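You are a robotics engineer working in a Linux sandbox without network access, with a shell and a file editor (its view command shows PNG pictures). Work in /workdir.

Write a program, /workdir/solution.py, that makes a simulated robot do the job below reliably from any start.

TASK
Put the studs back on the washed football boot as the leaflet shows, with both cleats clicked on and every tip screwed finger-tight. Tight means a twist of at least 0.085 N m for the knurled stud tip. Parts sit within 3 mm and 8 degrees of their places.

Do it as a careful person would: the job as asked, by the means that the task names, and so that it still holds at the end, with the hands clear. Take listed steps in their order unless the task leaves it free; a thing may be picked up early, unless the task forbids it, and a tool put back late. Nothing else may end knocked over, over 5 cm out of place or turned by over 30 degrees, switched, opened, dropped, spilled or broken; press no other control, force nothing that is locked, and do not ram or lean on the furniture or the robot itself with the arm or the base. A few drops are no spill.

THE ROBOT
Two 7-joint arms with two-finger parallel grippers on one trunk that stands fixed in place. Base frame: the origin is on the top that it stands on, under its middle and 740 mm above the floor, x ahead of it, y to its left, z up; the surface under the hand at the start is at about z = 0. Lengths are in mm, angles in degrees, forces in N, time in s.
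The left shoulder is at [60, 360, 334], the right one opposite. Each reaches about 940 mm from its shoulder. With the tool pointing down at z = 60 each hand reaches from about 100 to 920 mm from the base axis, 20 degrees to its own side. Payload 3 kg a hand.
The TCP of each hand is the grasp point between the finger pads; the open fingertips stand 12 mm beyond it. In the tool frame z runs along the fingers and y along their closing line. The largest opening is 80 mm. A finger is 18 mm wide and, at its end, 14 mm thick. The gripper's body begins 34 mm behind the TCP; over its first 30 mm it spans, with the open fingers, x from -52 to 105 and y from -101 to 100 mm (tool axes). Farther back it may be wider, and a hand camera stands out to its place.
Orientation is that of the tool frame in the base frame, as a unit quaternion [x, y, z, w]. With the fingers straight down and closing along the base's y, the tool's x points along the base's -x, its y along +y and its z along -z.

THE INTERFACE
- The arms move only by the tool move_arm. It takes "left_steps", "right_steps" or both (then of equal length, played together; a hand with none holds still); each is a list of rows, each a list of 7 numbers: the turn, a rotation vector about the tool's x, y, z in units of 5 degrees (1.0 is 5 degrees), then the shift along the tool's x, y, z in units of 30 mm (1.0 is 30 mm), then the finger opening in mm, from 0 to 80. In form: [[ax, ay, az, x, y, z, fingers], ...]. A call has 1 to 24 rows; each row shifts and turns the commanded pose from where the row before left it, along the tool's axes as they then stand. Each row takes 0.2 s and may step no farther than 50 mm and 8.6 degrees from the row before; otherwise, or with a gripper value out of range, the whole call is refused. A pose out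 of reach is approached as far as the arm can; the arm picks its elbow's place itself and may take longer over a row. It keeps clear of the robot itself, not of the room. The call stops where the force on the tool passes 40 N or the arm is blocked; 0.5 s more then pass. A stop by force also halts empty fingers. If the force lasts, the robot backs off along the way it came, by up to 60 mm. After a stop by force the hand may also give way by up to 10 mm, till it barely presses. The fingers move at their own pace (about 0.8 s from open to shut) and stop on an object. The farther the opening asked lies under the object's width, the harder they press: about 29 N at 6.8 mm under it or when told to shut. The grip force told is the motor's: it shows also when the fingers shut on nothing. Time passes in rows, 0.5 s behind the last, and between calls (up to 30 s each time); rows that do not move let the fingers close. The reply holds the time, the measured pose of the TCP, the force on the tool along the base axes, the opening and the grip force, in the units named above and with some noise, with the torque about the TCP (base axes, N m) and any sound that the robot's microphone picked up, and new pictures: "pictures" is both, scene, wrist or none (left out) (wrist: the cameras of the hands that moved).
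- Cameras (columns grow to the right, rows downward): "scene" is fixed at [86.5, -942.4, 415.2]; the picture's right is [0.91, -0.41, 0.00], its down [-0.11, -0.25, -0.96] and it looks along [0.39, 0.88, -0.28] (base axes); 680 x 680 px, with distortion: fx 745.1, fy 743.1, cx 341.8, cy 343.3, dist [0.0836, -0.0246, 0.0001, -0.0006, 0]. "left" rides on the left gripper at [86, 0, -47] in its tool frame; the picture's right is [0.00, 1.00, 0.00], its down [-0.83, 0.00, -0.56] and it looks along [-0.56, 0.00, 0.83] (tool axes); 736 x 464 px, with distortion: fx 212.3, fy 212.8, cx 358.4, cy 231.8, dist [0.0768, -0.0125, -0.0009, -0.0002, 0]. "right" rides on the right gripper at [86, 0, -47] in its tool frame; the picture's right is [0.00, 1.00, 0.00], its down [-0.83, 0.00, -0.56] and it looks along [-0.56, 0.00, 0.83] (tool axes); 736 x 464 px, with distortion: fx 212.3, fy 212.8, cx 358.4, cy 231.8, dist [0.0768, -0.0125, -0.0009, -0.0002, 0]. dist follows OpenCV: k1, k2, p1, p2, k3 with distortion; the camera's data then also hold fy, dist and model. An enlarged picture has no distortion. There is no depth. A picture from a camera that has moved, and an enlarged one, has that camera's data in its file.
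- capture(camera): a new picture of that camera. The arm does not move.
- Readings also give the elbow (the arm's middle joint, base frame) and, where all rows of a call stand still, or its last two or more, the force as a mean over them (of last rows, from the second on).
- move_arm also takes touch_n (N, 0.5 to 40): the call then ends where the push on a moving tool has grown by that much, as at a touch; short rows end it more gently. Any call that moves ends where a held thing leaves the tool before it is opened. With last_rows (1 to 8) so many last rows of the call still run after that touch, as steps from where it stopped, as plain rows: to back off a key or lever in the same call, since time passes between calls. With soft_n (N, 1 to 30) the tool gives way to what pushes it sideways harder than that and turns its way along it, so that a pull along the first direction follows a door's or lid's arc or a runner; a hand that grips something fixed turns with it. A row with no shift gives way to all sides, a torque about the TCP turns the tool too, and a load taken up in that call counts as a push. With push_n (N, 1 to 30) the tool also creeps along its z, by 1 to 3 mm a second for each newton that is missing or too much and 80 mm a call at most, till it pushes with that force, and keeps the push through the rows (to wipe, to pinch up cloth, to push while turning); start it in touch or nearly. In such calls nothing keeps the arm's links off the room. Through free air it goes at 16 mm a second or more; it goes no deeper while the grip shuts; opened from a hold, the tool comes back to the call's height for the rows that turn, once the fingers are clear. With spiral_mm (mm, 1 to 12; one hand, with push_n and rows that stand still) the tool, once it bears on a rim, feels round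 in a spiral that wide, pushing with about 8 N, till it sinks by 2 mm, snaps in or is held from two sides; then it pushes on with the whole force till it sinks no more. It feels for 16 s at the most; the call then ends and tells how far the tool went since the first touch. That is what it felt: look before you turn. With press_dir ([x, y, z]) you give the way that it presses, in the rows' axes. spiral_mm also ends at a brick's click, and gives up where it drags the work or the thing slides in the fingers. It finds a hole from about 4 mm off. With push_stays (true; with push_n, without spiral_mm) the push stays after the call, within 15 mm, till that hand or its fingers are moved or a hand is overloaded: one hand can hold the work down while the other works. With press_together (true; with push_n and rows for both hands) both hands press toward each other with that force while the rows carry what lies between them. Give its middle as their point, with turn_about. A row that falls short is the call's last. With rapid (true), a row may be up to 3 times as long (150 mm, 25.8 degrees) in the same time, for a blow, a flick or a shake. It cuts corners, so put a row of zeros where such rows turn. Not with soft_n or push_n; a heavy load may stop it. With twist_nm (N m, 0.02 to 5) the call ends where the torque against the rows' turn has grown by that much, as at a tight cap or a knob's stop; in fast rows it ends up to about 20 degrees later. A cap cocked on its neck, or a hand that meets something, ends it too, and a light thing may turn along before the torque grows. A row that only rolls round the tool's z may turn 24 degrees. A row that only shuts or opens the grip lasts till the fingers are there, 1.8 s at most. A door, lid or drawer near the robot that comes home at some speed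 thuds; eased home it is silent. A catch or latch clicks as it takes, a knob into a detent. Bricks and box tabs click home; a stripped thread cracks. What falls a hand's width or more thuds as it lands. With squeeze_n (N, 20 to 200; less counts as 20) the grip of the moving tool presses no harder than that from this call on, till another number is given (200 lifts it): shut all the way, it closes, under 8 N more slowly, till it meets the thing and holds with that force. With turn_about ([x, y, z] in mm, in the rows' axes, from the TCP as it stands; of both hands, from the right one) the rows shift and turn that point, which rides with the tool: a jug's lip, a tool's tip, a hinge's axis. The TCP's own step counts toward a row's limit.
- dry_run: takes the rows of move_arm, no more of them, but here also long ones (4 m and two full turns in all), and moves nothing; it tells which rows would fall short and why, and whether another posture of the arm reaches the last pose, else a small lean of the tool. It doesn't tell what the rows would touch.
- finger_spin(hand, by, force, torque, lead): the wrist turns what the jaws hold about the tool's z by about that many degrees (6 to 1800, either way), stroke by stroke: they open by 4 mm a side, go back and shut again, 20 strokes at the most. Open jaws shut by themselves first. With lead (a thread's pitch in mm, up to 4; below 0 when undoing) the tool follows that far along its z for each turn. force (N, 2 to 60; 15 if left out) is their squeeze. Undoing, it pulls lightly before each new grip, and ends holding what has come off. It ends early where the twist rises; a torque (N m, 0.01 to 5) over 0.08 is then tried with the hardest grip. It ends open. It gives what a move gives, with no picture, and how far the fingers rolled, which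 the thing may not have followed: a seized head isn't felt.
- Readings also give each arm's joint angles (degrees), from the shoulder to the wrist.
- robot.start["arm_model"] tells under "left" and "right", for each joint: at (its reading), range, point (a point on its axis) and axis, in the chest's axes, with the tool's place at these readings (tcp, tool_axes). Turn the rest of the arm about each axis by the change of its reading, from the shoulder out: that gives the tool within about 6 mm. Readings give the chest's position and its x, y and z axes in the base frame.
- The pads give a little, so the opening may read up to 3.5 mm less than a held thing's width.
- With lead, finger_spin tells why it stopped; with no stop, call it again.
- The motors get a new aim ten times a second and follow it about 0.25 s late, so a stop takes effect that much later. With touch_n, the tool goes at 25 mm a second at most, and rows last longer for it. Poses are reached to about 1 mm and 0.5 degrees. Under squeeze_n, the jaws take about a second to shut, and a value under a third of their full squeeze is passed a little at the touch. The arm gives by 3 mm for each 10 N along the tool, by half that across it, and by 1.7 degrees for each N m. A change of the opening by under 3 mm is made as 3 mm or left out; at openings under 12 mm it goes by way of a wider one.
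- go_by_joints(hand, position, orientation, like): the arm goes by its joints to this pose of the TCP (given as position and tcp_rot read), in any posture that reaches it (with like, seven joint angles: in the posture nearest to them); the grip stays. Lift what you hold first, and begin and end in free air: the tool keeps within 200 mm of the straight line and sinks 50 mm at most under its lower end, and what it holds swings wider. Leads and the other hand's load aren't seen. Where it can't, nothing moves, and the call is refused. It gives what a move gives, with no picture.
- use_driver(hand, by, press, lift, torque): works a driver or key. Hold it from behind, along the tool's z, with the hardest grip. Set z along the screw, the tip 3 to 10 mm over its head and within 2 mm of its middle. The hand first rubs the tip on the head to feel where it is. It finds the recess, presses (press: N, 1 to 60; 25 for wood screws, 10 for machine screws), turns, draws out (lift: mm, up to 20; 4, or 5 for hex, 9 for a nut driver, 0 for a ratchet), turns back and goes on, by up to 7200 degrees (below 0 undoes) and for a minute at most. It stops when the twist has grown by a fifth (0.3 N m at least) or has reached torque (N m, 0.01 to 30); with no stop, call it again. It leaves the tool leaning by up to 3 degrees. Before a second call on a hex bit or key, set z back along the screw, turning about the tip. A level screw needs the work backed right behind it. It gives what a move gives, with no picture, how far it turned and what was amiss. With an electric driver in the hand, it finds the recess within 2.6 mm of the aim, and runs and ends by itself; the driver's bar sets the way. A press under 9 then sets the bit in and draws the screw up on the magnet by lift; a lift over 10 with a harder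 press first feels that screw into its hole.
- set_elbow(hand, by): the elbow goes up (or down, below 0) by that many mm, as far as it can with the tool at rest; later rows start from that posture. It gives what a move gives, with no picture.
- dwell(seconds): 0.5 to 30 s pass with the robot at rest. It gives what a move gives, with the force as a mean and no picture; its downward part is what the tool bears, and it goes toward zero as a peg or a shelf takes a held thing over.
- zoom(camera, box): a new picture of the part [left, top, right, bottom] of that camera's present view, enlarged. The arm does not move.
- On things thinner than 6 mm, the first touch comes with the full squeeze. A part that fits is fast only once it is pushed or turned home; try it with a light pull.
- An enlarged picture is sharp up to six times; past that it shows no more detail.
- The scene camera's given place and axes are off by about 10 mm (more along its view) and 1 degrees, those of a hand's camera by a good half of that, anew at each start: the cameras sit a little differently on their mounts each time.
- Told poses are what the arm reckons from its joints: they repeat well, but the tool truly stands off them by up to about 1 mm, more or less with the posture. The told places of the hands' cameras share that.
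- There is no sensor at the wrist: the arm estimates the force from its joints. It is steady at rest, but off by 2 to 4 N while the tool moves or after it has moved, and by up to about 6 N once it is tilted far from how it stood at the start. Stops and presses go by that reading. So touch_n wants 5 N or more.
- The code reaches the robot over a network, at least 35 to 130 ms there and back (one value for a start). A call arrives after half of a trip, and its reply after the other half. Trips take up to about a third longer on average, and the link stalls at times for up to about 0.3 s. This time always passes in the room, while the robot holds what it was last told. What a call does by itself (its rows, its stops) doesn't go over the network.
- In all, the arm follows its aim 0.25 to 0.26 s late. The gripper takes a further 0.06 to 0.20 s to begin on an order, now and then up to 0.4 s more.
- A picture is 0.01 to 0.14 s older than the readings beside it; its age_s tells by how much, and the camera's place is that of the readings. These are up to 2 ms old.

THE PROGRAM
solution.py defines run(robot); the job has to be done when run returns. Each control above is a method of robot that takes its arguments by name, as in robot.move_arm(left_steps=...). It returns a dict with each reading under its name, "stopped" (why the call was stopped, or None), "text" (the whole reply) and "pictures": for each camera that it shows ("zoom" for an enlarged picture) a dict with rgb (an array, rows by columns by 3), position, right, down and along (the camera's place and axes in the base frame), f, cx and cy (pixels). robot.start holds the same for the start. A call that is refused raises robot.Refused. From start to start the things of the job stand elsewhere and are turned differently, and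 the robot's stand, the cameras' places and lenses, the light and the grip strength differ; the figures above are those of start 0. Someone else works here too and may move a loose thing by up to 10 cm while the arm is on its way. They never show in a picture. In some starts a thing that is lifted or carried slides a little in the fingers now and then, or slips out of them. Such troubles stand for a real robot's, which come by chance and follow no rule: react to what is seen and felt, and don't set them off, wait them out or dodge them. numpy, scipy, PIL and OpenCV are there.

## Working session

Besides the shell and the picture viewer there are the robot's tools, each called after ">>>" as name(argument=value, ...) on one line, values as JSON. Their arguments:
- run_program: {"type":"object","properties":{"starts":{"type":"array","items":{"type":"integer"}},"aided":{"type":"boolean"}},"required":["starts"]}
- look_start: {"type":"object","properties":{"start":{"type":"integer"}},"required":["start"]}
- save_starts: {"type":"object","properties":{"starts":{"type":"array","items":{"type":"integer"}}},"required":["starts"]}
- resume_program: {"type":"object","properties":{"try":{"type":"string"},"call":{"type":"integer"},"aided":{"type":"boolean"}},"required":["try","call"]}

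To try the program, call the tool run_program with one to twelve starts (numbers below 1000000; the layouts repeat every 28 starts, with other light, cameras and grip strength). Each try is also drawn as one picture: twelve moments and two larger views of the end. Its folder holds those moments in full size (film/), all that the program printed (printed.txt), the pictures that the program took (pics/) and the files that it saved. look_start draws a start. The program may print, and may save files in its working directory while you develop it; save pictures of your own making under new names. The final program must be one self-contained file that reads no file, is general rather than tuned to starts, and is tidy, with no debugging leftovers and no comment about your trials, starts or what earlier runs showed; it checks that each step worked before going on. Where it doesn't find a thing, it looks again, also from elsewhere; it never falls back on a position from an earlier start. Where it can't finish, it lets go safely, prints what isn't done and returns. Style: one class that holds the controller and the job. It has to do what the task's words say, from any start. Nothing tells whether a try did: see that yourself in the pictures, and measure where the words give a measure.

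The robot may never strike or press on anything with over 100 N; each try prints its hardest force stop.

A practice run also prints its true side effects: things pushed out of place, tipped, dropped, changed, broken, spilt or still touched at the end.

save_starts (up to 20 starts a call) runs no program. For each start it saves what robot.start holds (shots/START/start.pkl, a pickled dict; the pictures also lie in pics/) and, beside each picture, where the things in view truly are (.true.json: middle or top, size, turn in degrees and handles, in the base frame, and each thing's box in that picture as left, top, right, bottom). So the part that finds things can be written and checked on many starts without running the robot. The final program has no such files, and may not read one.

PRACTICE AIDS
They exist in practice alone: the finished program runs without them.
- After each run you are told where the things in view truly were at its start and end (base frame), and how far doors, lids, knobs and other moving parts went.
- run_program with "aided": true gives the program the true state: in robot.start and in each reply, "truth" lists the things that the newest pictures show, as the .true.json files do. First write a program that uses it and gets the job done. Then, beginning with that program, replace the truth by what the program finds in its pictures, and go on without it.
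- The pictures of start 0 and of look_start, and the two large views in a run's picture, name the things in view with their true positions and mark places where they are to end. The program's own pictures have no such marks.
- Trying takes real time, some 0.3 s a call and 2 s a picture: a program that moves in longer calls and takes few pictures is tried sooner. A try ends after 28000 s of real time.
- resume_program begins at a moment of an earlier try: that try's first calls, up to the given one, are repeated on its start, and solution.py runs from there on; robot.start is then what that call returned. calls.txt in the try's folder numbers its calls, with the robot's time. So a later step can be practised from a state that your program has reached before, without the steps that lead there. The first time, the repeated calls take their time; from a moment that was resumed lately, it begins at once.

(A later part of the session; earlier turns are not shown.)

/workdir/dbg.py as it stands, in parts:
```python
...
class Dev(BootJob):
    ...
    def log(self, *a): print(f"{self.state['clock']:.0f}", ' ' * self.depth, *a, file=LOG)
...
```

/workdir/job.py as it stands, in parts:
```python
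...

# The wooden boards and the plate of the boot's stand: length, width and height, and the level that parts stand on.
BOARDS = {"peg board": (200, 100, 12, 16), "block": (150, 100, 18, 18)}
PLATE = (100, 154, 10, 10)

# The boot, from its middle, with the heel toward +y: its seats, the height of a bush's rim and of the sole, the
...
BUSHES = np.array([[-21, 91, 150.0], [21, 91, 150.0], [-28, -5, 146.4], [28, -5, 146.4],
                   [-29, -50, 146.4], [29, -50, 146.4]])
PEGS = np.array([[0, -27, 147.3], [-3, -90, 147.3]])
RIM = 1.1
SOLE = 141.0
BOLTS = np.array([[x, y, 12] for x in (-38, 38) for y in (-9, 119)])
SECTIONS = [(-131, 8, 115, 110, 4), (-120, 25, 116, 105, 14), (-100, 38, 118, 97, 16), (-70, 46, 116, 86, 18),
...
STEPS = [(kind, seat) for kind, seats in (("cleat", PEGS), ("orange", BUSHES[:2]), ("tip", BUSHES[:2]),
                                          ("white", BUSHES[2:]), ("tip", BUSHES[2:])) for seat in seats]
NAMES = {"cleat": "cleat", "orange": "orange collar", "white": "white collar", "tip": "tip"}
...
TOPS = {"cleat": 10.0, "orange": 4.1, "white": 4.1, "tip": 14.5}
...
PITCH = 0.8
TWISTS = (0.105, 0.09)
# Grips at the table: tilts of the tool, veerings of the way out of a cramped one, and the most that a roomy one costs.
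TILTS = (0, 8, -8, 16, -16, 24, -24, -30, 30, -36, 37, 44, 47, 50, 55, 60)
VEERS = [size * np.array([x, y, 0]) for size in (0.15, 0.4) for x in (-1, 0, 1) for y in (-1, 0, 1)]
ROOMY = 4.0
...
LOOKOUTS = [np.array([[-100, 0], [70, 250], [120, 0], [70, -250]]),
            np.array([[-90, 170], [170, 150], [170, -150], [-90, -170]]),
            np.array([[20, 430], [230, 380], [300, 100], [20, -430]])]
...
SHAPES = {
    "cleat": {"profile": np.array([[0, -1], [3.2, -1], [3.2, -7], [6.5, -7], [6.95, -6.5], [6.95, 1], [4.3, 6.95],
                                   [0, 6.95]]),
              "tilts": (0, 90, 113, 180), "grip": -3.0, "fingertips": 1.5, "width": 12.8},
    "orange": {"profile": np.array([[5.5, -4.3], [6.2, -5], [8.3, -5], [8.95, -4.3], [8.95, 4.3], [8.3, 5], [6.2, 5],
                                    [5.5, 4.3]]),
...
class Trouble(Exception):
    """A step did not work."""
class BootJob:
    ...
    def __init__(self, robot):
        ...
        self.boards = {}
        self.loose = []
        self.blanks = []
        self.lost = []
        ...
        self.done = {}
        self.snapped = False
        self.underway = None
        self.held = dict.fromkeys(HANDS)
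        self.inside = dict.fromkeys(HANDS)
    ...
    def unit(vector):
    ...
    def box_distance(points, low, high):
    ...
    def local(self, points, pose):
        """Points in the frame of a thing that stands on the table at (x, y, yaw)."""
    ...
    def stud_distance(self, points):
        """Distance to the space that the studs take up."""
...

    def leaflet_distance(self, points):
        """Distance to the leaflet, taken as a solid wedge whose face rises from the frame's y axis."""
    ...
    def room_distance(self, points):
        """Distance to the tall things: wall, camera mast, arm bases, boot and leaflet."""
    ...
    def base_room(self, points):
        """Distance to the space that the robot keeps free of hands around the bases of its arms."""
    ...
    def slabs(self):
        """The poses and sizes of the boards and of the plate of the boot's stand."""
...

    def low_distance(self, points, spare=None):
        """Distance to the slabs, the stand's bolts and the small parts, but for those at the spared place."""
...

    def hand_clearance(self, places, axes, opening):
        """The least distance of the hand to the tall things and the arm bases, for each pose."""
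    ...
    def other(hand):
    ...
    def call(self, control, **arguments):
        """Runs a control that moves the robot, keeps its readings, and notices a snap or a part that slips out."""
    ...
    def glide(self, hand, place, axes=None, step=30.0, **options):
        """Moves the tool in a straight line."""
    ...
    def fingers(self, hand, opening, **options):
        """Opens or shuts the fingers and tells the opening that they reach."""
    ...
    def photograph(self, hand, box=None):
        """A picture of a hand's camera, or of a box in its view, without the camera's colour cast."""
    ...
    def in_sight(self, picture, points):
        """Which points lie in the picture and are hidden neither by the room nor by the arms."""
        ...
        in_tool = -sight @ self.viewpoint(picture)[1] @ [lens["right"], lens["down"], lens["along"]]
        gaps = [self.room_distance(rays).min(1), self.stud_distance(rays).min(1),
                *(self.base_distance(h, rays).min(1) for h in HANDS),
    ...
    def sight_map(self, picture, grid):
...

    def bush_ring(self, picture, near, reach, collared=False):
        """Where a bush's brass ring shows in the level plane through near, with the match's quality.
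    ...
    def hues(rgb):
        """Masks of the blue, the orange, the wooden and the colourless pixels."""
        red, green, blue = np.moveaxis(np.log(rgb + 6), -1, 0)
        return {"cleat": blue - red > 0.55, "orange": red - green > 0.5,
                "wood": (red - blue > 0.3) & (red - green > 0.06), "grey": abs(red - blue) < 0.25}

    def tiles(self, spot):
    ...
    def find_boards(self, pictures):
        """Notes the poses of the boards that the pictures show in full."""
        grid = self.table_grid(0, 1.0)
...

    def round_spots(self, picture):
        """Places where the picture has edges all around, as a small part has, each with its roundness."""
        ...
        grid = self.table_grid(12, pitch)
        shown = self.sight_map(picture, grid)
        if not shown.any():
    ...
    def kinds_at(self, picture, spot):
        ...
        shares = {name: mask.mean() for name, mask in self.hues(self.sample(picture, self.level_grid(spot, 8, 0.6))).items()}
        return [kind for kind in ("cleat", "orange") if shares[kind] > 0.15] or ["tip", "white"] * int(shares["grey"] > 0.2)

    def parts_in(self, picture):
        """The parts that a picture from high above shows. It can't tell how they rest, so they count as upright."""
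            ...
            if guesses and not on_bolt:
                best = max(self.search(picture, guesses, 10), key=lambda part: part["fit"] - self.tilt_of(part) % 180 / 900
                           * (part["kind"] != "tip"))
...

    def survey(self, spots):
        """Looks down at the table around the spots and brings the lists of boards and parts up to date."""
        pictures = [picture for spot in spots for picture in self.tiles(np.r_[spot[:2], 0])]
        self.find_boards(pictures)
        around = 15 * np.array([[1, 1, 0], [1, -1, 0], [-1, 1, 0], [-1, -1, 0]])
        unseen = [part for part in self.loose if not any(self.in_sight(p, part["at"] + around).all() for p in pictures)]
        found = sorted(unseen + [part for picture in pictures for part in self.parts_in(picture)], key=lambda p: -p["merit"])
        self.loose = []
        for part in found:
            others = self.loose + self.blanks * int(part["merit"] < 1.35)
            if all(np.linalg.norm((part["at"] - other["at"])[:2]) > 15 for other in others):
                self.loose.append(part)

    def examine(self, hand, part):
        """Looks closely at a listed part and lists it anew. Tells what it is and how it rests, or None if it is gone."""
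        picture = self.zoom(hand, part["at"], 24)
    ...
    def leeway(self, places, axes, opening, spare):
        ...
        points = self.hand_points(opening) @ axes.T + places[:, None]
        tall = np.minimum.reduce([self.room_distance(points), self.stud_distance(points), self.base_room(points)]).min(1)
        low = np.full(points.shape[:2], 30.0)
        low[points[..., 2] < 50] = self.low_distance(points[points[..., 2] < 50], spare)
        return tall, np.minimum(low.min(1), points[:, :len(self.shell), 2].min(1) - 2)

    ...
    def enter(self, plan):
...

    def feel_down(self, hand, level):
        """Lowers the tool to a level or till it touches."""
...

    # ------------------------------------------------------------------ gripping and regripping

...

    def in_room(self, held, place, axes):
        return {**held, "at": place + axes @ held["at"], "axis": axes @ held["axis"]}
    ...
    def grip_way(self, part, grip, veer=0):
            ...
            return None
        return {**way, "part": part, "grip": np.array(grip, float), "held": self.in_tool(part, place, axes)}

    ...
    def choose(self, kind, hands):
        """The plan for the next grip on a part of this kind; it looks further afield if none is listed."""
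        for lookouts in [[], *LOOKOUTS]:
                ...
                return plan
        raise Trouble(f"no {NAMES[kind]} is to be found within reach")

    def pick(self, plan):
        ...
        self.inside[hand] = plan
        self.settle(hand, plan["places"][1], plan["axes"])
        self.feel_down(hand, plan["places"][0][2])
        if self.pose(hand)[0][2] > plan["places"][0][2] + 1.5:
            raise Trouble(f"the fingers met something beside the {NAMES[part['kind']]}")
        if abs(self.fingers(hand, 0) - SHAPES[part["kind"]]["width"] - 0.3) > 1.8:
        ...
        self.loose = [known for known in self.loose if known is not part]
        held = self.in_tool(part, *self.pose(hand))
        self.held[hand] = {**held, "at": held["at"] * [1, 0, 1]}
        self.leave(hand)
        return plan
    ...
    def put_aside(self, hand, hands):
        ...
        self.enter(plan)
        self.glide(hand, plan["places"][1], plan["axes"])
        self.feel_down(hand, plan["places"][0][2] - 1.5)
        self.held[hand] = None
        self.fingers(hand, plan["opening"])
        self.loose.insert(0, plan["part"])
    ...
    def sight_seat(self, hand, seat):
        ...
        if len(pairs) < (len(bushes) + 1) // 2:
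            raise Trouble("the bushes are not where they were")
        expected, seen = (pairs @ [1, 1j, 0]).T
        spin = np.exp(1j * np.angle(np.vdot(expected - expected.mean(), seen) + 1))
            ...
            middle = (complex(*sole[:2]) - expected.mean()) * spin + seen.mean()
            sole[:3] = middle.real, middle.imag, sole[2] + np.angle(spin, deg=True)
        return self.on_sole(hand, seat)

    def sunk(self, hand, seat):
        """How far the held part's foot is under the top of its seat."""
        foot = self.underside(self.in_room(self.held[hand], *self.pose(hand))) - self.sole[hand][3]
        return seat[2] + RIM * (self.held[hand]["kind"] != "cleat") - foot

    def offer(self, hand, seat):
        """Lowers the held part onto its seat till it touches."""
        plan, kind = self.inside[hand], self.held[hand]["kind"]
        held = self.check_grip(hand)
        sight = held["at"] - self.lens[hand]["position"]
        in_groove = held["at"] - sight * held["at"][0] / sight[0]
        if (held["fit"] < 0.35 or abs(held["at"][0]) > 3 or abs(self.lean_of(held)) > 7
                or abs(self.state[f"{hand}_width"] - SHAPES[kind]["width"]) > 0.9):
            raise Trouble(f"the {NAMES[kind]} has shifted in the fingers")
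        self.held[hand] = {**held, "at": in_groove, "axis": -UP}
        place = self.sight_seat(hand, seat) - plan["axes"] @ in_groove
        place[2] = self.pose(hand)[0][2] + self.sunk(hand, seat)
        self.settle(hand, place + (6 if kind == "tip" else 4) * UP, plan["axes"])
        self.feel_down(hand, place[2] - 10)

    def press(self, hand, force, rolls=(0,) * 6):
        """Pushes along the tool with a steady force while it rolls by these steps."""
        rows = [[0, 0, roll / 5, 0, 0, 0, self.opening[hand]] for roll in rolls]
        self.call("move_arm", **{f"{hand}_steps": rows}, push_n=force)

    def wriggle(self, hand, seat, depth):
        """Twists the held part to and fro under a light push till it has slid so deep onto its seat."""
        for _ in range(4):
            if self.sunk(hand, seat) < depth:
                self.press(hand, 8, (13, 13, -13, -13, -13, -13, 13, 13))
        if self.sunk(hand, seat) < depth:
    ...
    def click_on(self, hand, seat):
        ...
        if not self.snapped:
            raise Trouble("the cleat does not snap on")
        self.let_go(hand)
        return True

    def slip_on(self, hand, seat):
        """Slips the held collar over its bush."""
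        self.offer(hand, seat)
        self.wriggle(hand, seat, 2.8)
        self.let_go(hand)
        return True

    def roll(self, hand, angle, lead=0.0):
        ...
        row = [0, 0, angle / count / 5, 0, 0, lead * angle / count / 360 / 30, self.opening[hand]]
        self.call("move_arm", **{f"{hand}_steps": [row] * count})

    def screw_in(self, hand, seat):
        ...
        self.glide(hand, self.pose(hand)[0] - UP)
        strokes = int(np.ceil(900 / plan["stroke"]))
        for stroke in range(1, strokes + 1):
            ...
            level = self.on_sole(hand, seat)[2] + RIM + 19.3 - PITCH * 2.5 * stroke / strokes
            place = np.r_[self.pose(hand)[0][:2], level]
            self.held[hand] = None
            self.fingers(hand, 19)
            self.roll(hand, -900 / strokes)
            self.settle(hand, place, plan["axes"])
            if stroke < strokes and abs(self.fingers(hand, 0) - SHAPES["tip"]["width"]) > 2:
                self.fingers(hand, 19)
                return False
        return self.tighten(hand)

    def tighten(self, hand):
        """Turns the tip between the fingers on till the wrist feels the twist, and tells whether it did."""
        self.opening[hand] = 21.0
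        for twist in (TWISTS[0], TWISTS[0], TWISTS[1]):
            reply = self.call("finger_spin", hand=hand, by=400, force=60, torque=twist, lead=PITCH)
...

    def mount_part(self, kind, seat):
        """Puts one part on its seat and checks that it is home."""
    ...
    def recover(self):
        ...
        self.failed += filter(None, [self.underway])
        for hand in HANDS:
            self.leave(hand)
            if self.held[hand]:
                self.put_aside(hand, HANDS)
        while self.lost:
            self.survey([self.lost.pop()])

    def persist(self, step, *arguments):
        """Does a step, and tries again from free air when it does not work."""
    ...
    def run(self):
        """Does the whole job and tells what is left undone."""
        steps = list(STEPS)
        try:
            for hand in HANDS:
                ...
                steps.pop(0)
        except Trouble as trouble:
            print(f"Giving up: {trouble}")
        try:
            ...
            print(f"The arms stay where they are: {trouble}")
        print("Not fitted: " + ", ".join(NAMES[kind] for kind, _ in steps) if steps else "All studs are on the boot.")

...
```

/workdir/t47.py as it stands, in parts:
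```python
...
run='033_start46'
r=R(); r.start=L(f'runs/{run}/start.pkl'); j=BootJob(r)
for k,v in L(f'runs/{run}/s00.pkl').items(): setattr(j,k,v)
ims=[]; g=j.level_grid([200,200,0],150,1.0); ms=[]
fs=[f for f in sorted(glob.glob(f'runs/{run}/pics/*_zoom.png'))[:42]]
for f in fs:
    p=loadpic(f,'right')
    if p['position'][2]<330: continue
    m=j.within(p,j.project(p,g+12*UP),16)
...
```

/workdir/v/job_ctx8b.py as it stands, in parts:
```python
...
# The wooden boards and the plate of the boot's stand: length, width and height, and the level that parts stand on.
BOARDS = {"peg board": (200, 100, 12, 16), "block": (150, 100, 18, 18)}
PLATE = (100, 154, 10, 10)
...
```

View /workdir/v/a.png

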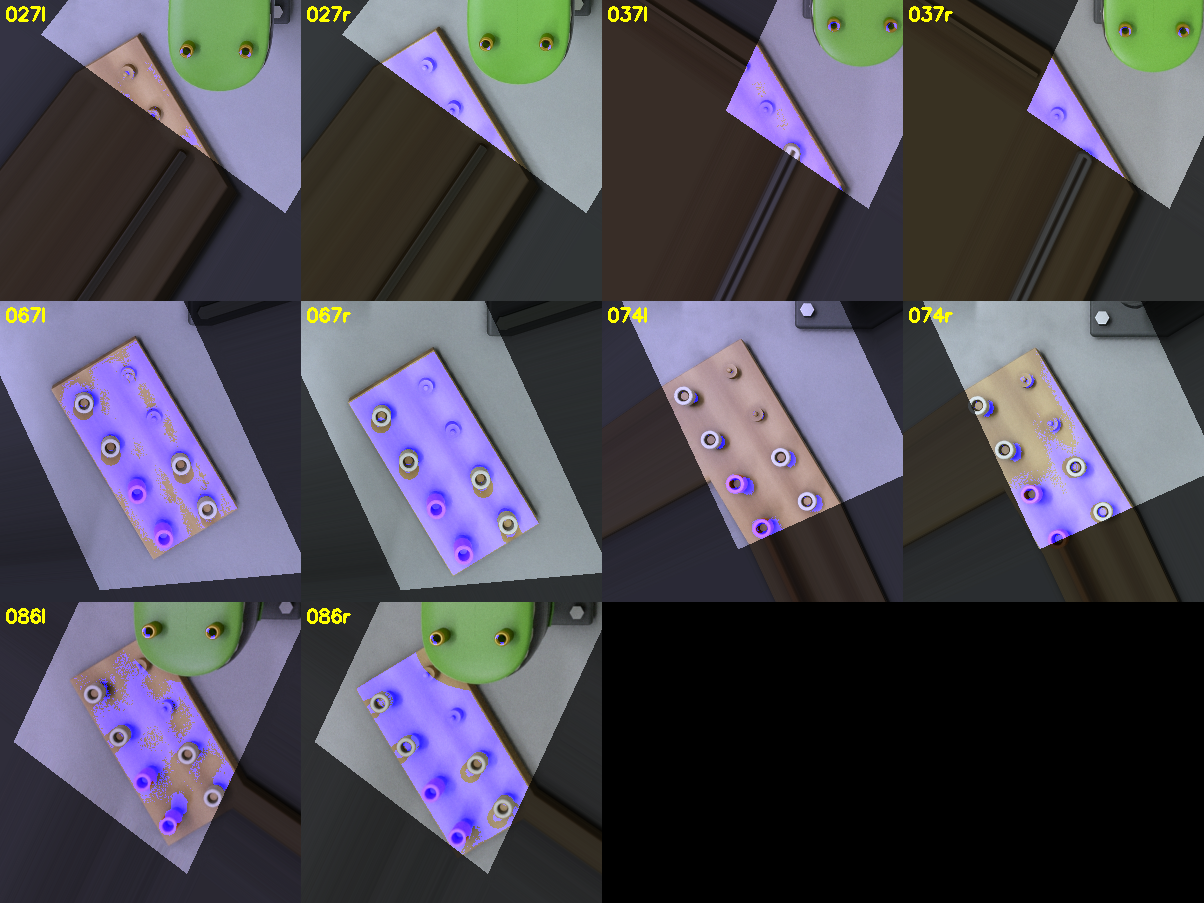

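```bash
cd /workdir && cat runs/033_start46/pics/074_zoom.json | head -c 600; echo; ls -d runs/029* runs/030* | tr '\n' ' '; cat > t48.py <<'E'
from off import *
rows=[]
for run in sorted(glob.glob('runs/029*')+glob.glob('runs/030*')+glob.glob('runs/033*')):
    if not os.path.exists(f'{run}/s00.pkl'): continue
    r=R(); r.start=L(f'{run}/start.pkl'); j=BootJob(r)
    for k,v in L(f'{run}/s00.pkl').items(): setattr(j,k,v)
    if 'peg board' not in j.boards: j.boards['peg board']=np.array([196.9,200.4,58.7])
    W=[];T=[]
    for f in sorted(glob.glob(f'{run}/pics/*_zoom.png'))[:42]:
        d=json.load(open(f.replace('.png','.json')))
        if not 390<d['position'][2]<445: continue
        p=loadpic(f,'right')
        best=None
        tg=j.level_grid([300,j.boot[1],0],(150,450),10); tg=tg[j.within(p,j.project(p,tg),16)]
        if len(tg)<50: continue
        med=np.median(j.sample(p,tg[None])[0],axis=0)
        h=min(HANDS,key=lambda h:np.ptp(np.log(med/j.tint[h]))); p['hand']=h; p['rgb']=p['rgb']/j.tint[h]
        c=np.log(med/j.tint[h]+6); T.append([c[0]-c[2],c[0]-c[1]])
        for name,pose in j.boards.items():
            g=j.placed(j.level_grid([0,0,BOARDS[name][2]],(BOARDS[name][0]/2-8,42),6),pose); g=g[j.within(p,j.project(p,g),16)]
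            if len(g)>200:
                c=np.log(j.sample(p,g[None])[0]+6); W.append([np.percentile(c[:,0]-c[:,2],30),np.percentile(c[:,0]-c[:,1],30)])
    W=np.array(W);T=np.array(T)
    if len(W): print(run[5:],'wood',np.sort(W[:,0])[:3],np.sort(W[:,1])[:2],'table',T.min(0),T.max(0))
E
python t48.py; cat /tmp/mock_all.txt | cut -c1-220
```

```text
{"position": [325.8, 216.0, 398.5], "right": [0.4231, 0.9061, -0.0013], "down": [0.8496, -0.3963, 0.3481], "along": [0.3148, -0.1484, -0.9375], "f": 658.2, "cx": 691.7, "cy": 606.7, "age_s": 0.015}
runs/029_start1 runs/029_start12 runs/029_start13 runs/029_start14 runs/029_start2 runs/029_start3 runs/029_start4 runs/029_start5 runs/029_start7 runs/029_start9 runs/030_start15 runs/030_start17 runs/030_start18 runs/030_start19 runs/030_start21 runs/030_start22 runs/030_start23 runs/030_start25 runs/030_start27 029_start1 wood [0.43 0.44 0.45] [0.14 0.15] table [-0.1  -0.26] [0.28 0.13]
029_start12 wood [0.47 0.51 0.51] [0.17 0.18] table [-0.06 -0.23] [0.18 0.12]
029_start13 wood [0.36 0.5  0.52] [0.13 0.16] table [-0.01 -0.14] [0.27 0.07]
029_start14 wood [0.4  0.41 0.46] [0.09 0.1 ] table [-0.06 -0.24] [0.3  0.03]
029_start2 wood [0.43 0.53 0.59] [0.19 0.21] table [-0.04 -0.14] [0.28 0.06]
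029_start3 wood [0.33 0.36 0.37] [-0.41 -0.41] table [-0.14 -0.12] [0.37 0.07]
029_start4 wood [0.33 0.4  0.41] [0.09 0.11] table [-0.09 -0.08] [0.26 0.04]
029_start5 wood [0.34 0.35 0.41] [0.19 0.2 ] table [-0.08 -0.11] [0.17 0.07]
029_start7 wood [0.42 0.51 0.51] [0.14 0.16] table [-0.05 -0.09] [0.33 0.05]
029_start9 wood [0.46 0.53 0.53] [0.15 0.17] table [-0.05 -0.16] [0.32 0.03]
030_start15 wood [0.46 0.47 0.57] [0.14 0.15] table [-0.01 -0.13] [0.36 0.07]
030_start17 wood [0.4  0.48 0.55] [0.15 0.18] table [-0.09 -0.18] [0.19 0.06]
030_start18 wood [0.23 0.27 0.33] [0.11 0.13] table [-0.14 -0.17] [ 0.07 -0.02]
030_start19 wood [0.35 0.52 0.54] [0.1  0.17] table [-0.05 -0.09] [0.35 0.05]
030_start21 wood [0.44 0.45 0.48] [0.13 0.13] table [-0.08 -0.08] [0.33 0.06]
030_start22 wood [0.37 0.42 0.54] [0.12 0.14] table [-0.04 -0.14] [0.29 0.03]
030_start23 wood [0.46 0.52 0.57] [0.17 0.2 ] table [-0.07 -0.2 ] [0.3  0.14]
030_start25 wood [0.41 0.56 0.57] [0.19 0.21] table [-0.02 -0.11] [0.41 0.17]
030_start27 wood [0.27 0.42 0.48] [0.17 0.18] table [-0.14 -0.14] [0.09 0.02]
033_start28 wood [0.23 0.33 0.41] [0.14 0.18] table [-0.04 -0.24] [0.22 0.09]
033_start33 wood [0.4  0.4  0.43] [0.17 0.24] table [-0.06 -0.07] [0.17 0.1 ]
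033_start39 wood [0.27 0.33 0.34] [0.09 0.09] table [-0.13 -0.16] [0.19 0.06]
033_start46 wood [0.22 0.26 0.27] [0.08 0.12] table [-0.13 -0.21] [0.12 0.01]
033_start48 wood [0.35 0.4  0.4 ] [-0.4   0.17] table [-0.08 -0.16] [0.16 0.04]
033_start50 wood [0.41 0.49 0.5 ] [-0.39  0.14] table [-0.04 -0.24] [0.35 0.04]
0 cpu53 picks21 c[-78 144]:r-8 t[-81 -38]:l-16 t[ 74 113]:l-16 t[ -60 -122]:l-16 t[ -40 -342]:l-8 t[   3 -234]/180:r44 t[190 120]/90:l50
1 cpu82 picks20 c[-83 159]:r8 c[-54 369]:l47 o[135 369]:l-8 t[ -91 -311]:l-30 R4/0s t[-72  32]:l-23b4 R4/2s t[ -64 -365]:l-32b-1
2 cpu62 picks20 c[-89  71]:l-8 t[88 88]:l-8 t[  25 -368]:r-8 t[  95 -125]:r5b14 t[  86 -154]:r0 t[-87 -72]:l-8
3 cpu49 picks17 t[ -25 -232]:l-0b10 t[ -79 -129]:l-8 t[  33 -362]:l-8
```

```bash
cd /workdir && cat t40.py
```

```text
from off import *
j=mkjob(0); out=[]
for f in sorted(glob.glob('runs/0[23]*/k*_sight_seat.pkl')):
    p=L(f); p['rgb']=p['rgb'].astype('f4'); h,seat=p['args'][:2]
    if seat[2]==147.3 or 'mount' not in p: continue
    j.mount=p['mount']; at=p['result']
    a=np.radians(np.arange(0,360,5)); ring=at+np.stack([np.outer([6.5,7.2,7.9],np.cos(a)),np.outer([6.5,7.2,7.9],np.sin(a)),np.full((3,72),4.1)],-1)
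    c=j.sample(p,ring); g=j.greenness(c); hu=j.hues(c)
    out.append((f[5:-15],seat[2],(g>0.08).mean(),hu['orange'].mean(),hu['grey'].mean(),np.median(g),np.median(c)))
for z in (150,146.4):
    o=[x for x in out if x[1]==z]; o.sort(key=lambda x:x[2])
    print(z,len(o)); print(' '.join(f'{x[2]:.2f}/{x[3]:.1f}/{x[4]:.1f}' for x in o))
```

```bash
cd /workdir && cat > t49.py <<'E'
from off import *
j=mkjob(0); out=[]
for f in sorted(glob.glob('runs/0[23]*/k*_sight_seat.pkl')):
    p=L(f); p['rgb']=p['rgb'].astype('f4'); h,seat=p['args'][:2]
    if seat[2]==147.3 or 'mount' not in p: continue
    j.mount=p['mount']; at=p['result']
    away=np.degrees(np.arctan2(*(at-j.viewpoint(p)[0])[1::-1]))
    res=[]
    for span in (50,90):
        ring=at+4.1*UP+np.array([j.turn(2,away+np.arange(-span,span+1,5.))@[r,0,0] for r in (6.5,7.2,7.9)])
        c=j.sample(p,ring); g=j.greenness(c); res.append((g>0.08).mean())
    ring=at+4.1*UP+np.array([j.turn(2,away+np.r_[-120:-60:5.,60:121:5])@[r,0,0] for r in (6.7,7.3,7.9)])
    c=j.sample(p,ring); g=j.greenness(c); res.append((g>0.08).mean())
    out.append((f[5:-15],seat[2],p['width']<14.5,*res))
for z in (150,146.4):
  for tip in (0,1):
    o=np.array([x[3:] for x in out if x[1]==z and x[2]==tip]); print(z,'tip' if tip else 'collar',len(o))
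    for k in range(3): s=np.sort(o[:,k]); print('  ',s[:4],s[-6:])
E
python t49.py
```

```text
150 collar 16
   [0.75 0.87 0.9  1.  ] [1. 1. 1. 1. 1. 1.]
   [0.79 0.9  0.93 1.  ] [1. 1. 1. 1. 1. 1.]
   [0.93 0.97 0.99 1.  ] [1. 1. 1. 1. 1. 1.]
150 tip 16
   [0. 0. 0. 0.] [0.22 0.27 0.33 0.41 0.54 0.56]
   [0.   0.   0.   0.02] [0.14 0.15 0.22 0.27 0.36 0.36]
   [0. 0. 0. 0.] [0.03 0.03 0.03 0.04 0.04 0.07]
146.4 collar 29
   [0. 0. 0. 0.] [0.87 0.87 0.89 1.   1.   1.  ]
   [0.18 0.22 0.23 0.26] [0.93 0.93 0.94 1.   1.   1.  ]
   [0.72 0.75 0.76 0.81] [1. 1. 1. 1. 1. 1.]
146.4 tip 21
   [0. 0. 0. 0.] [0.3  0.3  0.38 0.6  1.   1.  ]
   [0.   0.   0.   0.02] [0.18 0.18 0.27 0.43 1.   1.  ]
   [0. 0. 0. 0.] [0.04 0.05 0.07 0.11 1.   1.  ]
```

```bash
cd /workdir && cp job.py v/job_ctx9a.py && cat > /tmp/ed1.py <<'E'
import re
s=open('job.py').read()
def rep(a,b,n=1):
    global s
    assert s.count(a)==n,(s.count(a),a)
    s=s.replace(a,b)
def between(a,b,new):
    global s
    i=s.index(a); k=s.index(b,i)
    s=s[:i]+new+s[k:]

rep('''# The wooden boards and the plate of the boot's stand: length, width and height, and the level that parts stand on.
BOARDS = {"peg board": (200, 100, 12, 16), "block": (150, 100, 18, 18)}
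PLATE = (100, 154, 10, 10)
''','''# The wooden boards and the plate of the boot's stand (length, width, height), and the shoulders of the peg board's pins.
BOARDS = {"peg board": (200, 100, 12), "block": (150, 100, 18)}
PLATE = (100, 154, 10)
PINS = np.array([[x, y, 16.0] for x in (-75, -25, 25, 75) for y in (-25, 25)])
''')
rep('''RIM = 1.1
SOLE = 141.0
''','''SEATS = np.vstack([BUSHES, PEGS])
RIM = 1.1
SOLE = 141.0
DECK = 143.5
''')
rep('''TWISTS = (0.105, 0.09)
''','''TWISTS = (0.105, 0.09)
# Rolls of the tool, to and fro, that ease a part onto its seat.
WRIGGLE = (13, 13, -13, -13, -13, -13, 13, 13)
''')
rep('''        self.snapped = False
        self.underway = None
''','''        self.begun = set()
        self.doubted = set()
        self.adrift = False
        self.snapped = False
        self.underway = None
''')
rep('''    def leaflet_distance(self, points):''','''    def seat_distance(self, points):
        """Distance to the single bushes and pegs, with what is on them."""
        found = self.stud_distance(points)
        near = found < 12
        if near.any():
            own, kinds = self.local(points[near], self.boot), [self.done.get(tuple(seat)) for seat in SEATS]
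            beside = cdist(own[:, :2], SEATS[:, :2]) - [10.5 if kind else 6.5 for kind in kinds]
            above = own[:, 2:] - SEATS[:, 2] - [TOPS.get(kind, RIM) + 1.5 for kind in kinds]
            found[near] = np.maximum(beside, above).min(1)
        return found

    def leaflet_distance(self, points):''')
between('''    def low_distance(self''','''    def hand_clearance''','''    def pins(self):
        return self.placed(PINS, self.boards["peg board"]) if "peg board" in self.boards else PINS[:0]

    def low_distance(self, points, spare=None):
        """Distance to the slabs, the stand's bolts, the pins and the loose parts, but for those at the spared place."""
        small = [at for at in (*(part["at"] for part in self.loose), *self.pins() - 5 * UP)
                 if spare is None or np.linalg.norm((at - spare)[:2]) > 9]
        small = np.vstack([*small, self.placed(BOLTS - 4 * UP, self.boot)])
        found = [cdist(points.reshape(-1, 3), small).min(1).reshape(points.shape[:-1]) - 10]
        for pose, size in self.slabs():
            half = np.divide(size, [2, 2, 1])
            found.append(self.box_distance(self.local(points, pose), -half, half))
        return np.minimum.reduce(found)

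''')
rep('''gaps = [self.room_distance(rays).min(1), self.stud_distance(rays).min(1),''','''gaps = [self.room_distance(rays).min(1), self.seat_distance(rays).min(1),''')

# ---- boot found again
rep('''    def bush_ring(self''','''    def find_boot_again(self):
        """Looks from high above where the boot stands now."""
        for hand, (x, y) in itertools.product(HANDS, ((0, 0), (80, -60), (80, 60))):
            if self.look_down(hand, np.r_[self.boot[:2] + (x, y), 0], (480, 520)):
                boot = self.spot_boot(self.photograph(hand))
                if boot is not None:
                    shift = np.r_[(boot - self.boot)[:2], (boot - self.boot + 90)[2] % 180 - 90]
                    for sole in [self.boot, *self.sole.values()]:
                        sole[:3] += shift * (np.linalg.norm(shift * [1, 1, 1.5]) > 5)
                    self.adrift = False
                    return
        raise Trouble("the boot is not to be found")

    def bush_ring(self''')

# ---- boards
rep('''        """Masks of the blue, the orange, the wooden and the colourless pixels."""
        red, green, blue = np.moveaxis(np.log(rgb + 6), -1, 0)
        return {"cleat": blue - red > 0.55, "orange": red - green > 0.5,
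                "wood": (red - blue > 0.3) & (red - green > 0.06), "grey": abs(red - blue) < 0.25}
''','''        """Masks of the blue, the orange and the colourless pixels, and how brown each pixel is."""
        red, green, blue = np.moveaxis(np.log(rgb + 6), -1, 0)
        return {"cleat": blue - red > 0.55, "orange": red - green > 0.5, "grey": abs(red - blue) < 0.25,
                "brown": np.clip(np.minimum(red - blue, 5 * (red - green)), 0, 0.6)}
''')
between('''        """Notes the poses of the boards that''','''    def round_spots''','''        """Notes the poses of the boards that the pictures show in full. Glare makes wood pale, so several shades are tried."""
        grid = self.table_grid(0, 1.0)
        sights = [self.sight_map(picture, grid + 15 * UP) for picture in pictures]
        for name, (length, width, height) in BOARDS.items():
            brown = sum(shown * np.minimum(*(self.hues(self.sample(picture, grid + level * UP))["brown"] for level in (0, height)))
                        for picture, shown in zip(pictures, sights))
            for shade in (0.14, 0.4, 0.2, 0.3):
                wood = cv2.morphologyEx((brown > shade * sum(sights)).astype(np.uint8), cv2.MORPH_OPEN, np.ones((5, 5)))
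                for contour in cv2.findContours(wood, cv2.RETR_EXTERNAL, cv2.CHAIN_APPROX_NONE)[0]:
                    middle, size, turned = cv2.minAreaRect(contour)
                    if (abs(max(size) - length) < 10 and abs(min(size) - width) < 10
                            and cv2.contourArea(contour) > 0.7 * length * width):
                        self.boards[name] = np.r_[grid[0, 0, :2] + middle, turned + 90 * (size[0] < size[1])]

    def ground(self, point):
        """The level that a part at this place stands on: the sole, a pin's shoulder, a slab or the table."""
        if point[2] > 100:
            return DECK
        if (np.linalg.norm((self.pins() - point)[:, :2], axis=1) < 10).any():
            return PINS[0, 2]
        for pose, size in self.slabs():
            if (abs(self.local(point, pose)[:2]) < np.divide(size[:2], 2)).all():
                return size[2]
        return 0.0

''')
between('''    def round_spots''','''        shown = self.sight_map(picture, grid)''','''    def round_spots(self, picture, grid):
        """Places on a grid where the picture has edges all around, as a small part has, each with its roundness."""
        pitch = np.linalg.norm(grid[0, 1] - grid[0, 0])
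''')
rep('''        return [kind for kind in ("cleat", "orange") if shares[kind] > 0.15] or ["tip", "white"] * int(shares["grey"] > 0.2)
''','''        grey = ["white"] if self.ground(spot) == PINS[0, 2] else ["tip", "white"]
        return [kind for kind in ("cleat", "orange") if shares[kind] > 0.15] or grey * int(shares["grey"] > 0.2)
''')
between('''    def parts_in(self''','''                best = max(self.search''','''    def parts_in(self, picture, grid):
        """The parts that a picture from high above shows on a grid. It can't tell how they rest, so they count as upright."""
        eye = self.viewpoint(picture)[0]
        fittings = self.placed(np.vstack([BOLTS, SEATS + 3 * UP]), self.boot)
        found = []
        for spot, roundness in self.round_spots(picture, grid):
            fitting = np.linalg.norm(fittings - spot, axis=1).min() < 13
            spot = spot + (eye - spot) * (self.ground(spot) + 7 - spot[2]) / (eye[2] - spot[2])
            guesses = [part for kind in self.kinds_at(picture, spot) for part in self.stances(kind, spot, 45)]
            if guesses and not fitting:
''')
between('''    def survey(self''','''        self.loose = []
        for part in found''','''    def survey(self, spots):
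        """Looks down around the spots and brings the lists of boards and parts up to date.

        Once the work has begun, a part may have fallen on the sole, too.
        """
        pictures = [picture for spot in spots for picture in self.tiles(np.r_[spot[:2], 0])]
        self.find_boards(pictures)
        grids = [self.table_grid(12, 0.8)]
        if self.begun:
            grids.append(self.placed(self.level_grid([0, 0, DECK + 7], (48, 130), 0.8), self.boot))
        around = 15 * np.array([[1, 1, 0], [1, -1, 0], [-1, 1, 0], [-1, -1, 0]])
        found = [part for part in self.loose if not any(self.in_sight(p, part["at"] + around).all() for p in pictures)]
        found += [part for picture in pictures for grid in grids for part in self.parts_in(picture, grid)]
        found.sort(key=lambda part: -part["merit"])
''')
rep('''            if all(np.linalg.norm((part["at"] - other["at"])[:2]) > 15 for other in others):
                self.loose.append(part)
''','''            if all(np.linalg.norm((part["at"] - other["at"]) * [1, 1, 0.25]) > 15 for other in others):
                self.loose.append(part)

    def take_stock(self):
        """Surveys the table, from more places if a board does not show."""
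        for lookouts in LOOKOUTS:
            if len(self.boards) < len(BOARDS):
                self.survey(self.boot[:2] + lookouts)
''')

# ---- ways
between('''        tall = np.minimum.reduce([self.room_distance(points), self.stud''','''        return tall, np.minimum(low''','''        tall = np.minimum(self.room_distance(points), self.base_room(points)).min(1)
        low = np.minimum(self.seat_distance(points), 30.0)
        near = (points[..., 2] < 50) | (low < 30)
        low[near] = np.minimum(low[near], self.low_distance(points[near], spare))
''')
between('''    def feel_down(self''','''    # ------------------------------------------------------------------ gripping''','''    def descend(self, hand, place, heights):
        """Lowers the tool toward a place till it touches, in steps that each trim what the joints' friction has left."""
        for height in heights:
            self.glide(hand, place + height * UP, step=2, touch_n=9)
            if self.state["stopped"]:
                break

    def feel_down(self, hand, level):
        """Lowers the tool gently to a level or till it touches."""
        self.glide(hand, np.r_[self.pose(hand)[0][:2], level], step=1, touch_n=6)

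''')
rep('''    def in_room(self, held''','''    def between_pads(self, part, place, axes):
        """A part in the tool frame, once the pads have centred it and turned it square."""
        held = self.in_tool(part, place, axes)
        return {**held, "at": held["at"] * [1, 0, 1], "axis": self.unit(held["axis"] * [1, 0, 1])}

    def in_room(self, held''')
rep('''"held": self.in_tool(part, place, axes)}''','''"held": self.between_pads(part, place, axes)}''')
between('''        """The plan for the next grip on a part of this kind''','''        raise Trouble(f"no {NAMES[kind]} is to be''','''        """The plan for the next grip on a part of this kind, first on one that lies on the sole.

        It looks further afield if none is listed.
        """
        for lookouts in [[], *LOOKOUTS]:
            if len(lookouts):
                self.survey(self.boot[:2] + lookouts)
            parts = [part for part in self.loose if part["kind"] == kind]
            plan = self.plan_fetch([part for part in parts if part["at"][2] > SOLE], hands) or self.plan_fetch(parts, hands)
            if plan:
                return plan
''')
between('''        self.settle(hand, plan["places"][1], plan["axes"])
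        self.feel_down(hand, plan["places"][0][2])''','''            raise Trouble(f"the fingers met something''','''        self.glide(hand, plan["places"][1], plan["axes"])
        self.descend(hand, plan["places"][0], (7, 5, 3.2, 1.6, 0))
        if (abs(self.pose(hand)[0] - plan["places"][0]) > [2.5, 2.5, 1.5]).any():
''')
rep('''        held = self.in_tool(part, *self.pose(hand))
        self.held[hand] = {**held, "at": held["at"] * [1, 0, 1]}
''','''        self.held[hand] = self.between_pads(part, *self.pose(hand))
''')

# ---- the sole
rep('''            raise Trouble("the bushes are not where they were")
''','''            self.adrift = True
            raise Trouble("the bushes are not where they were")
''')
rep('''            sole[:3] = middle.real, middle.imag, sole[2] + np.angle(spin, deg=True)
        return self.on_sole(hand, seat)
''','''            sole[:3] = middle.real, middle.imag, sole[2] + np.angle(spin, deg=True)
        if tuple(seat) in self.done and tuple(seat) not in self.doubted and self.bare(picture, self.on_sole(hand, seat)):
            self.doubted.add(tuple(seat))
            raise Trouble(f"the {NAMES[self.done.pop(tuple(seat))]} has come off its bush")
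        return self.on_sole(hand, seat)

    def bare(self, picture, bush):
        """Whether the green sole shows on both sides of a bush, where a collar would be."""
        away = np.degrees(np.arctan2(*(bush - self.viewpoint(picture)[0])[1::-1]))
        flanks = np.array([self.turn(2, away + np.r_[-120:-59:5, 60:121:5]) @ [radius, 0, TOPS["white"]]
                           for radius in (6.7, 7.3, 7.9)])
        return (self.greenness(self.sample(picture, bush + flanks)) > 0.08).mean() > 0.45
''')
between('''    def offer(self''','''    def press(self''','''    def offer(self, hand, seat):
        """Lowers the held part onto its seat till it touches.

        Unless the part has slid, the look before the grip tells best where it sits across the pads.
        """
        plan, gripped = self.inside[hand], self.held[hand]
        kind, seen = gripped["kind"], self.check_grip(hand)
        sight = seen["at"] - self.lens[hand]["position"]
        slide = seen["at"] - gripped["at"] - sight * (seen["at"] - gripped["at"])[2] / sight[2]
        if (seen["fit"] < 0.35 or abs(slide[0]) > 2.2 or abs(self.lean_of(seen)) > 7
                or abs(self.state[f"{hand}_width"] - SHAPES[kind]["width"]) > 0.9):
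            raise Trouble(f"the {NAMES[kind]} has shifted in the fingers")
        self.held[hand] = {**gripped, "at": gripped["at"] + slide * [0.25, 1, 0]}
        place = self.sight_seat(hand, seat) - plan["axes"] @ self.held[hand]["at"]
        place[2] = self.pose(hand)[0][2] + self.sunk(hand, seat)
        self.glide(hand, place + 18 * UP, plan["axes"])
        self.descend(hand, place, (13, 9, 5.5, 3))
        for _ in range(3):
            if self.sunk(hand, seat) < -1.2:
                self.feel_down(hand, place[2] - 10)

''')
rep('''self.press(hand, 8, (13, 13, -13, -13, -13, -13, 13, 13))''','''self.press(hand, 8, WRIGGLE)''')
between('''        self.call("move_arm", **{f"{hand}_steps": [row] * count})''','''        strokes = int(np.ceil(900''','''        if self.call("move_arm", **{f"{hand}_steps": [row] * count})["stopped"]:
            raise Trouble(f"the {hand} wrist was stopped in its turn")

    def screw_in(self, hand, seat):
        """Starts the held tip in its bush, runs it most of the way down in long strokes, and tightens it."""
        plan = self.inside[hand]
        self.offer(hand, seat)
        if self.sunk(hand, seat) < -2.2:
            raise Trouble("the tip does not reach its bush")
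        self.held[hand] = None
        self.glide(hand, self.pose(hand)[0] - UP)
''')
rep('''            place = np.r_[self.pose(hand)[0][:2], level]
            self.held[hand] = None
''','''            place = np.r_[self.pose(hand)[0][:2], level]
''')
rep('''for twist in (TWISTS[0], TWISTS[0], TWISTS[1]):''','''for twist in TWISTS[:1] * 4 + TWISTS[1:]:''')
between('''    def mount_part(self''','''    def persist(self''','''    def make_good(self, hand, kind, seat):
        """Feels whether an earlier attempt has left its part on the seat; if so, drives it home and tells whether it is fast."""
        self.enter(self.plan_seat(hand, kind, seat))
        excess = self.excess(hand, kind, seat)
        if excess < -1.8:
            self.leave(hand)
            self.survey([self.on_sole(hand, seat)])
            return False
        if kind != "tip":
            self.press(hand, *((22,) if kind == "cleat" else (8, WRIGGLE)))
            return True
        self.glide(hand, self.pose(hand)[0] + 3 * UP)
        self.fingers(hand, 21)
        self.descend(hand, self.on_sole(hand, seat) + (RIM + 16.3 + excess) * UP, (8, 5, 2.5, 0))
        if not self.tighten(hand):
            raise Trouble("the tip does not get tight")
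        return True

    def next_step(self):
        """Puts the next part on its seat and checks that it is home."""
        kind, seat = self.pending()[0]
        plans = {hand: self.plan_seat(hand, kind, seat) for hand in self.sole}
        hands = sorted(filter(plans.get, plans), key=lambda hand: plans[hand]["cost"])
        if not hands:
            raise Trouble(f"no hand reaches the seat of the {NAMES[kind]}")
        hand = hands[0]
        if (kind, *seat) not in self.begun or not self.make_good(hand, kind, seat):
            hand = self.fetch(kind, hands)
            self.begun.add((kind, *seat))
            self.enter(self.plan_seat(hand, kind, seat))
            {"cleat": self.click_on, "tip": self.screw_in}.get(kind, self.slip_on)(hand, seat)
        if abs(self.excess(hand, kind, seat)) > 1.3:
            raise Trouble(f"the {NAMES[kind]} is not home")
        self.done[tuple(seat)], self.underway = kind, None
        self.leave(hand)

    def pending(self):
        """The leaflet's steps that are still to be done."""
        return [(kind, seat) for kind, seat in STEPS if self.done.get(tuple(seat)) not in (kind, "tip")]

    def recover(self):
        """Gets both hands out and empty after a step that did not work, and looks for what has moved or fallen."""
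        self.failed += filter(None, [self.underway])
        self.underway = None
        for hand in HANDS:
            if not self.held[hand] and not self.opening[hand] and self.state[f"{hand}_width"] > 6:
                self.fingers(hand, 21)
            self.leave(hand)
        if self.adrift:
            self.find_boot_again()
        for hand in filter(self.held.get, HANDS):
            self.put_aside(hand, HANDS)
        while self.lost:
            self.survey([self.lost.pop()])

''')
rep('''            raise Trouble("the cleat does not snap on")
        self.let_go(hand)
        return True
''','''            raise Trouble("the cleat does not snap on")
        self.let_go(hand)
''')
rep('''        self.wriggle(hand, seat, 2.8)
        self.let_go(hand)
        return True
''','''        self.wriggle(hand, seat, 2.8)
        self.let_go(hand)
''')
rep('''                self.fingers(hand, 19)
                return False
        return self.tighten(hand)
''','''                raise Trouble("the tip does not stand in its bush")
        self.tighten(hand)
''')
rep('''till the wrist feels the twist, and tells whether it did."""''','''till the wrist feels the twist."""''')
rep('''                return True
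        return False

    def excess''','''                return
        raise Trouble("the tip does not get tight")

    def excess''')
rep('''        if not self.tighten(hand):
            raise Trouble("the tip does not get tight")
        return True
''','''        self.tighten(hand)
        return True
''')
rep('''if so, drives it home and tells whether it is fast."""''','''if so, drives it home."""''')
rep('''"""Feels whether an earlier attempt has left its part on the seat; if so, drives it home."""''','''"""Tells, by feel, whether an earlier attempt has left its part on the seat; if so, it drives the part home."""''')
between('''        steps = list(STEPS)
''','''        except Trouble as trouble:
            print(f"Giving up''','''        try:
            for hand in HANDS:
                self.persist(self.get_bearings, hand)
            self.persist(self.take_stock)
            while self.pending():
                self.persist(self.next_step)
''')
rep('''        print("Not fitted: " + ", ".join(NAMES[kind] for kind, _ in steps) if steps else "All studs are on the boot.")''',
'''        undone = ", ".join(NAMES[kind] for kind, _ in self.pending())
        print(f"Not fitted: {undone}" if undone else "All studs are on the boot.")''')
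open('job.py','w').write(s)
E
python /tmp/ed1.py && python -c "import job" && cat /tmp/mock_all.txt | cut -c1-200 | tail -n +5
```

```text
4 cpu36 picks19 c[94 95]:l0 c[ 67 -86]:l-24 o[ 54 363]:r-8 t[120 -24]:r-8 t[ -59 -141]:l-8 R4/1s R5/1s
6 cpu62 picks21 c[-27 155]:r-30 t[ -56 -268]:r-8 t[ 89 -41]:l-8 t[ 119 -243]:r0 t[  66 -357]:r0 stroke60 t[88 24]:r-8
5 cpu87 picks19 c[67 -1]:l-32b0 c[67 -1]/90:l-30 c[200  80]/90:l-30 t[ -57 -162]:l3b12 t[-87  -3]:l-14b-6c4 t[-73 -55]:r-24 R4/0s
7 cpu33 picks19 c[124 -25]:r-8 c[82 97]:l-8 R4/2s t[  33 -129]:l-24 t[ 93 -98]:r-8 t[ -81 -114]:l-8 R4/1s R5/1s
8 cpu55 picks19 c[183 186]:l0 c[ 24 150]:r48b-4 jump49 t[-74  20]:l-24 R4/2s R5/2s t[-101 -134]/90:l37 R4/0s t[270 120]/90:l47
9 cpu48 picks18 w[ 57 160]:r0 t[ 94 -68]:l-8 t[-78 111]:r-8 t[  65 -146]:r-26b-15
10 cpu75 picks23 c[-39 363]:l-8 o[  5 387]:l-8 o[  5 337]:l-8 t[ 79 -74]:r-29b-10c7 R5/0s t[-59  63]:r54b1c12 R5/0s w[  6 287]:l0 w[ 55 337]:l-8 t[  25 -154]:r-24 R4/0s t[-71 -66]:r-24
```

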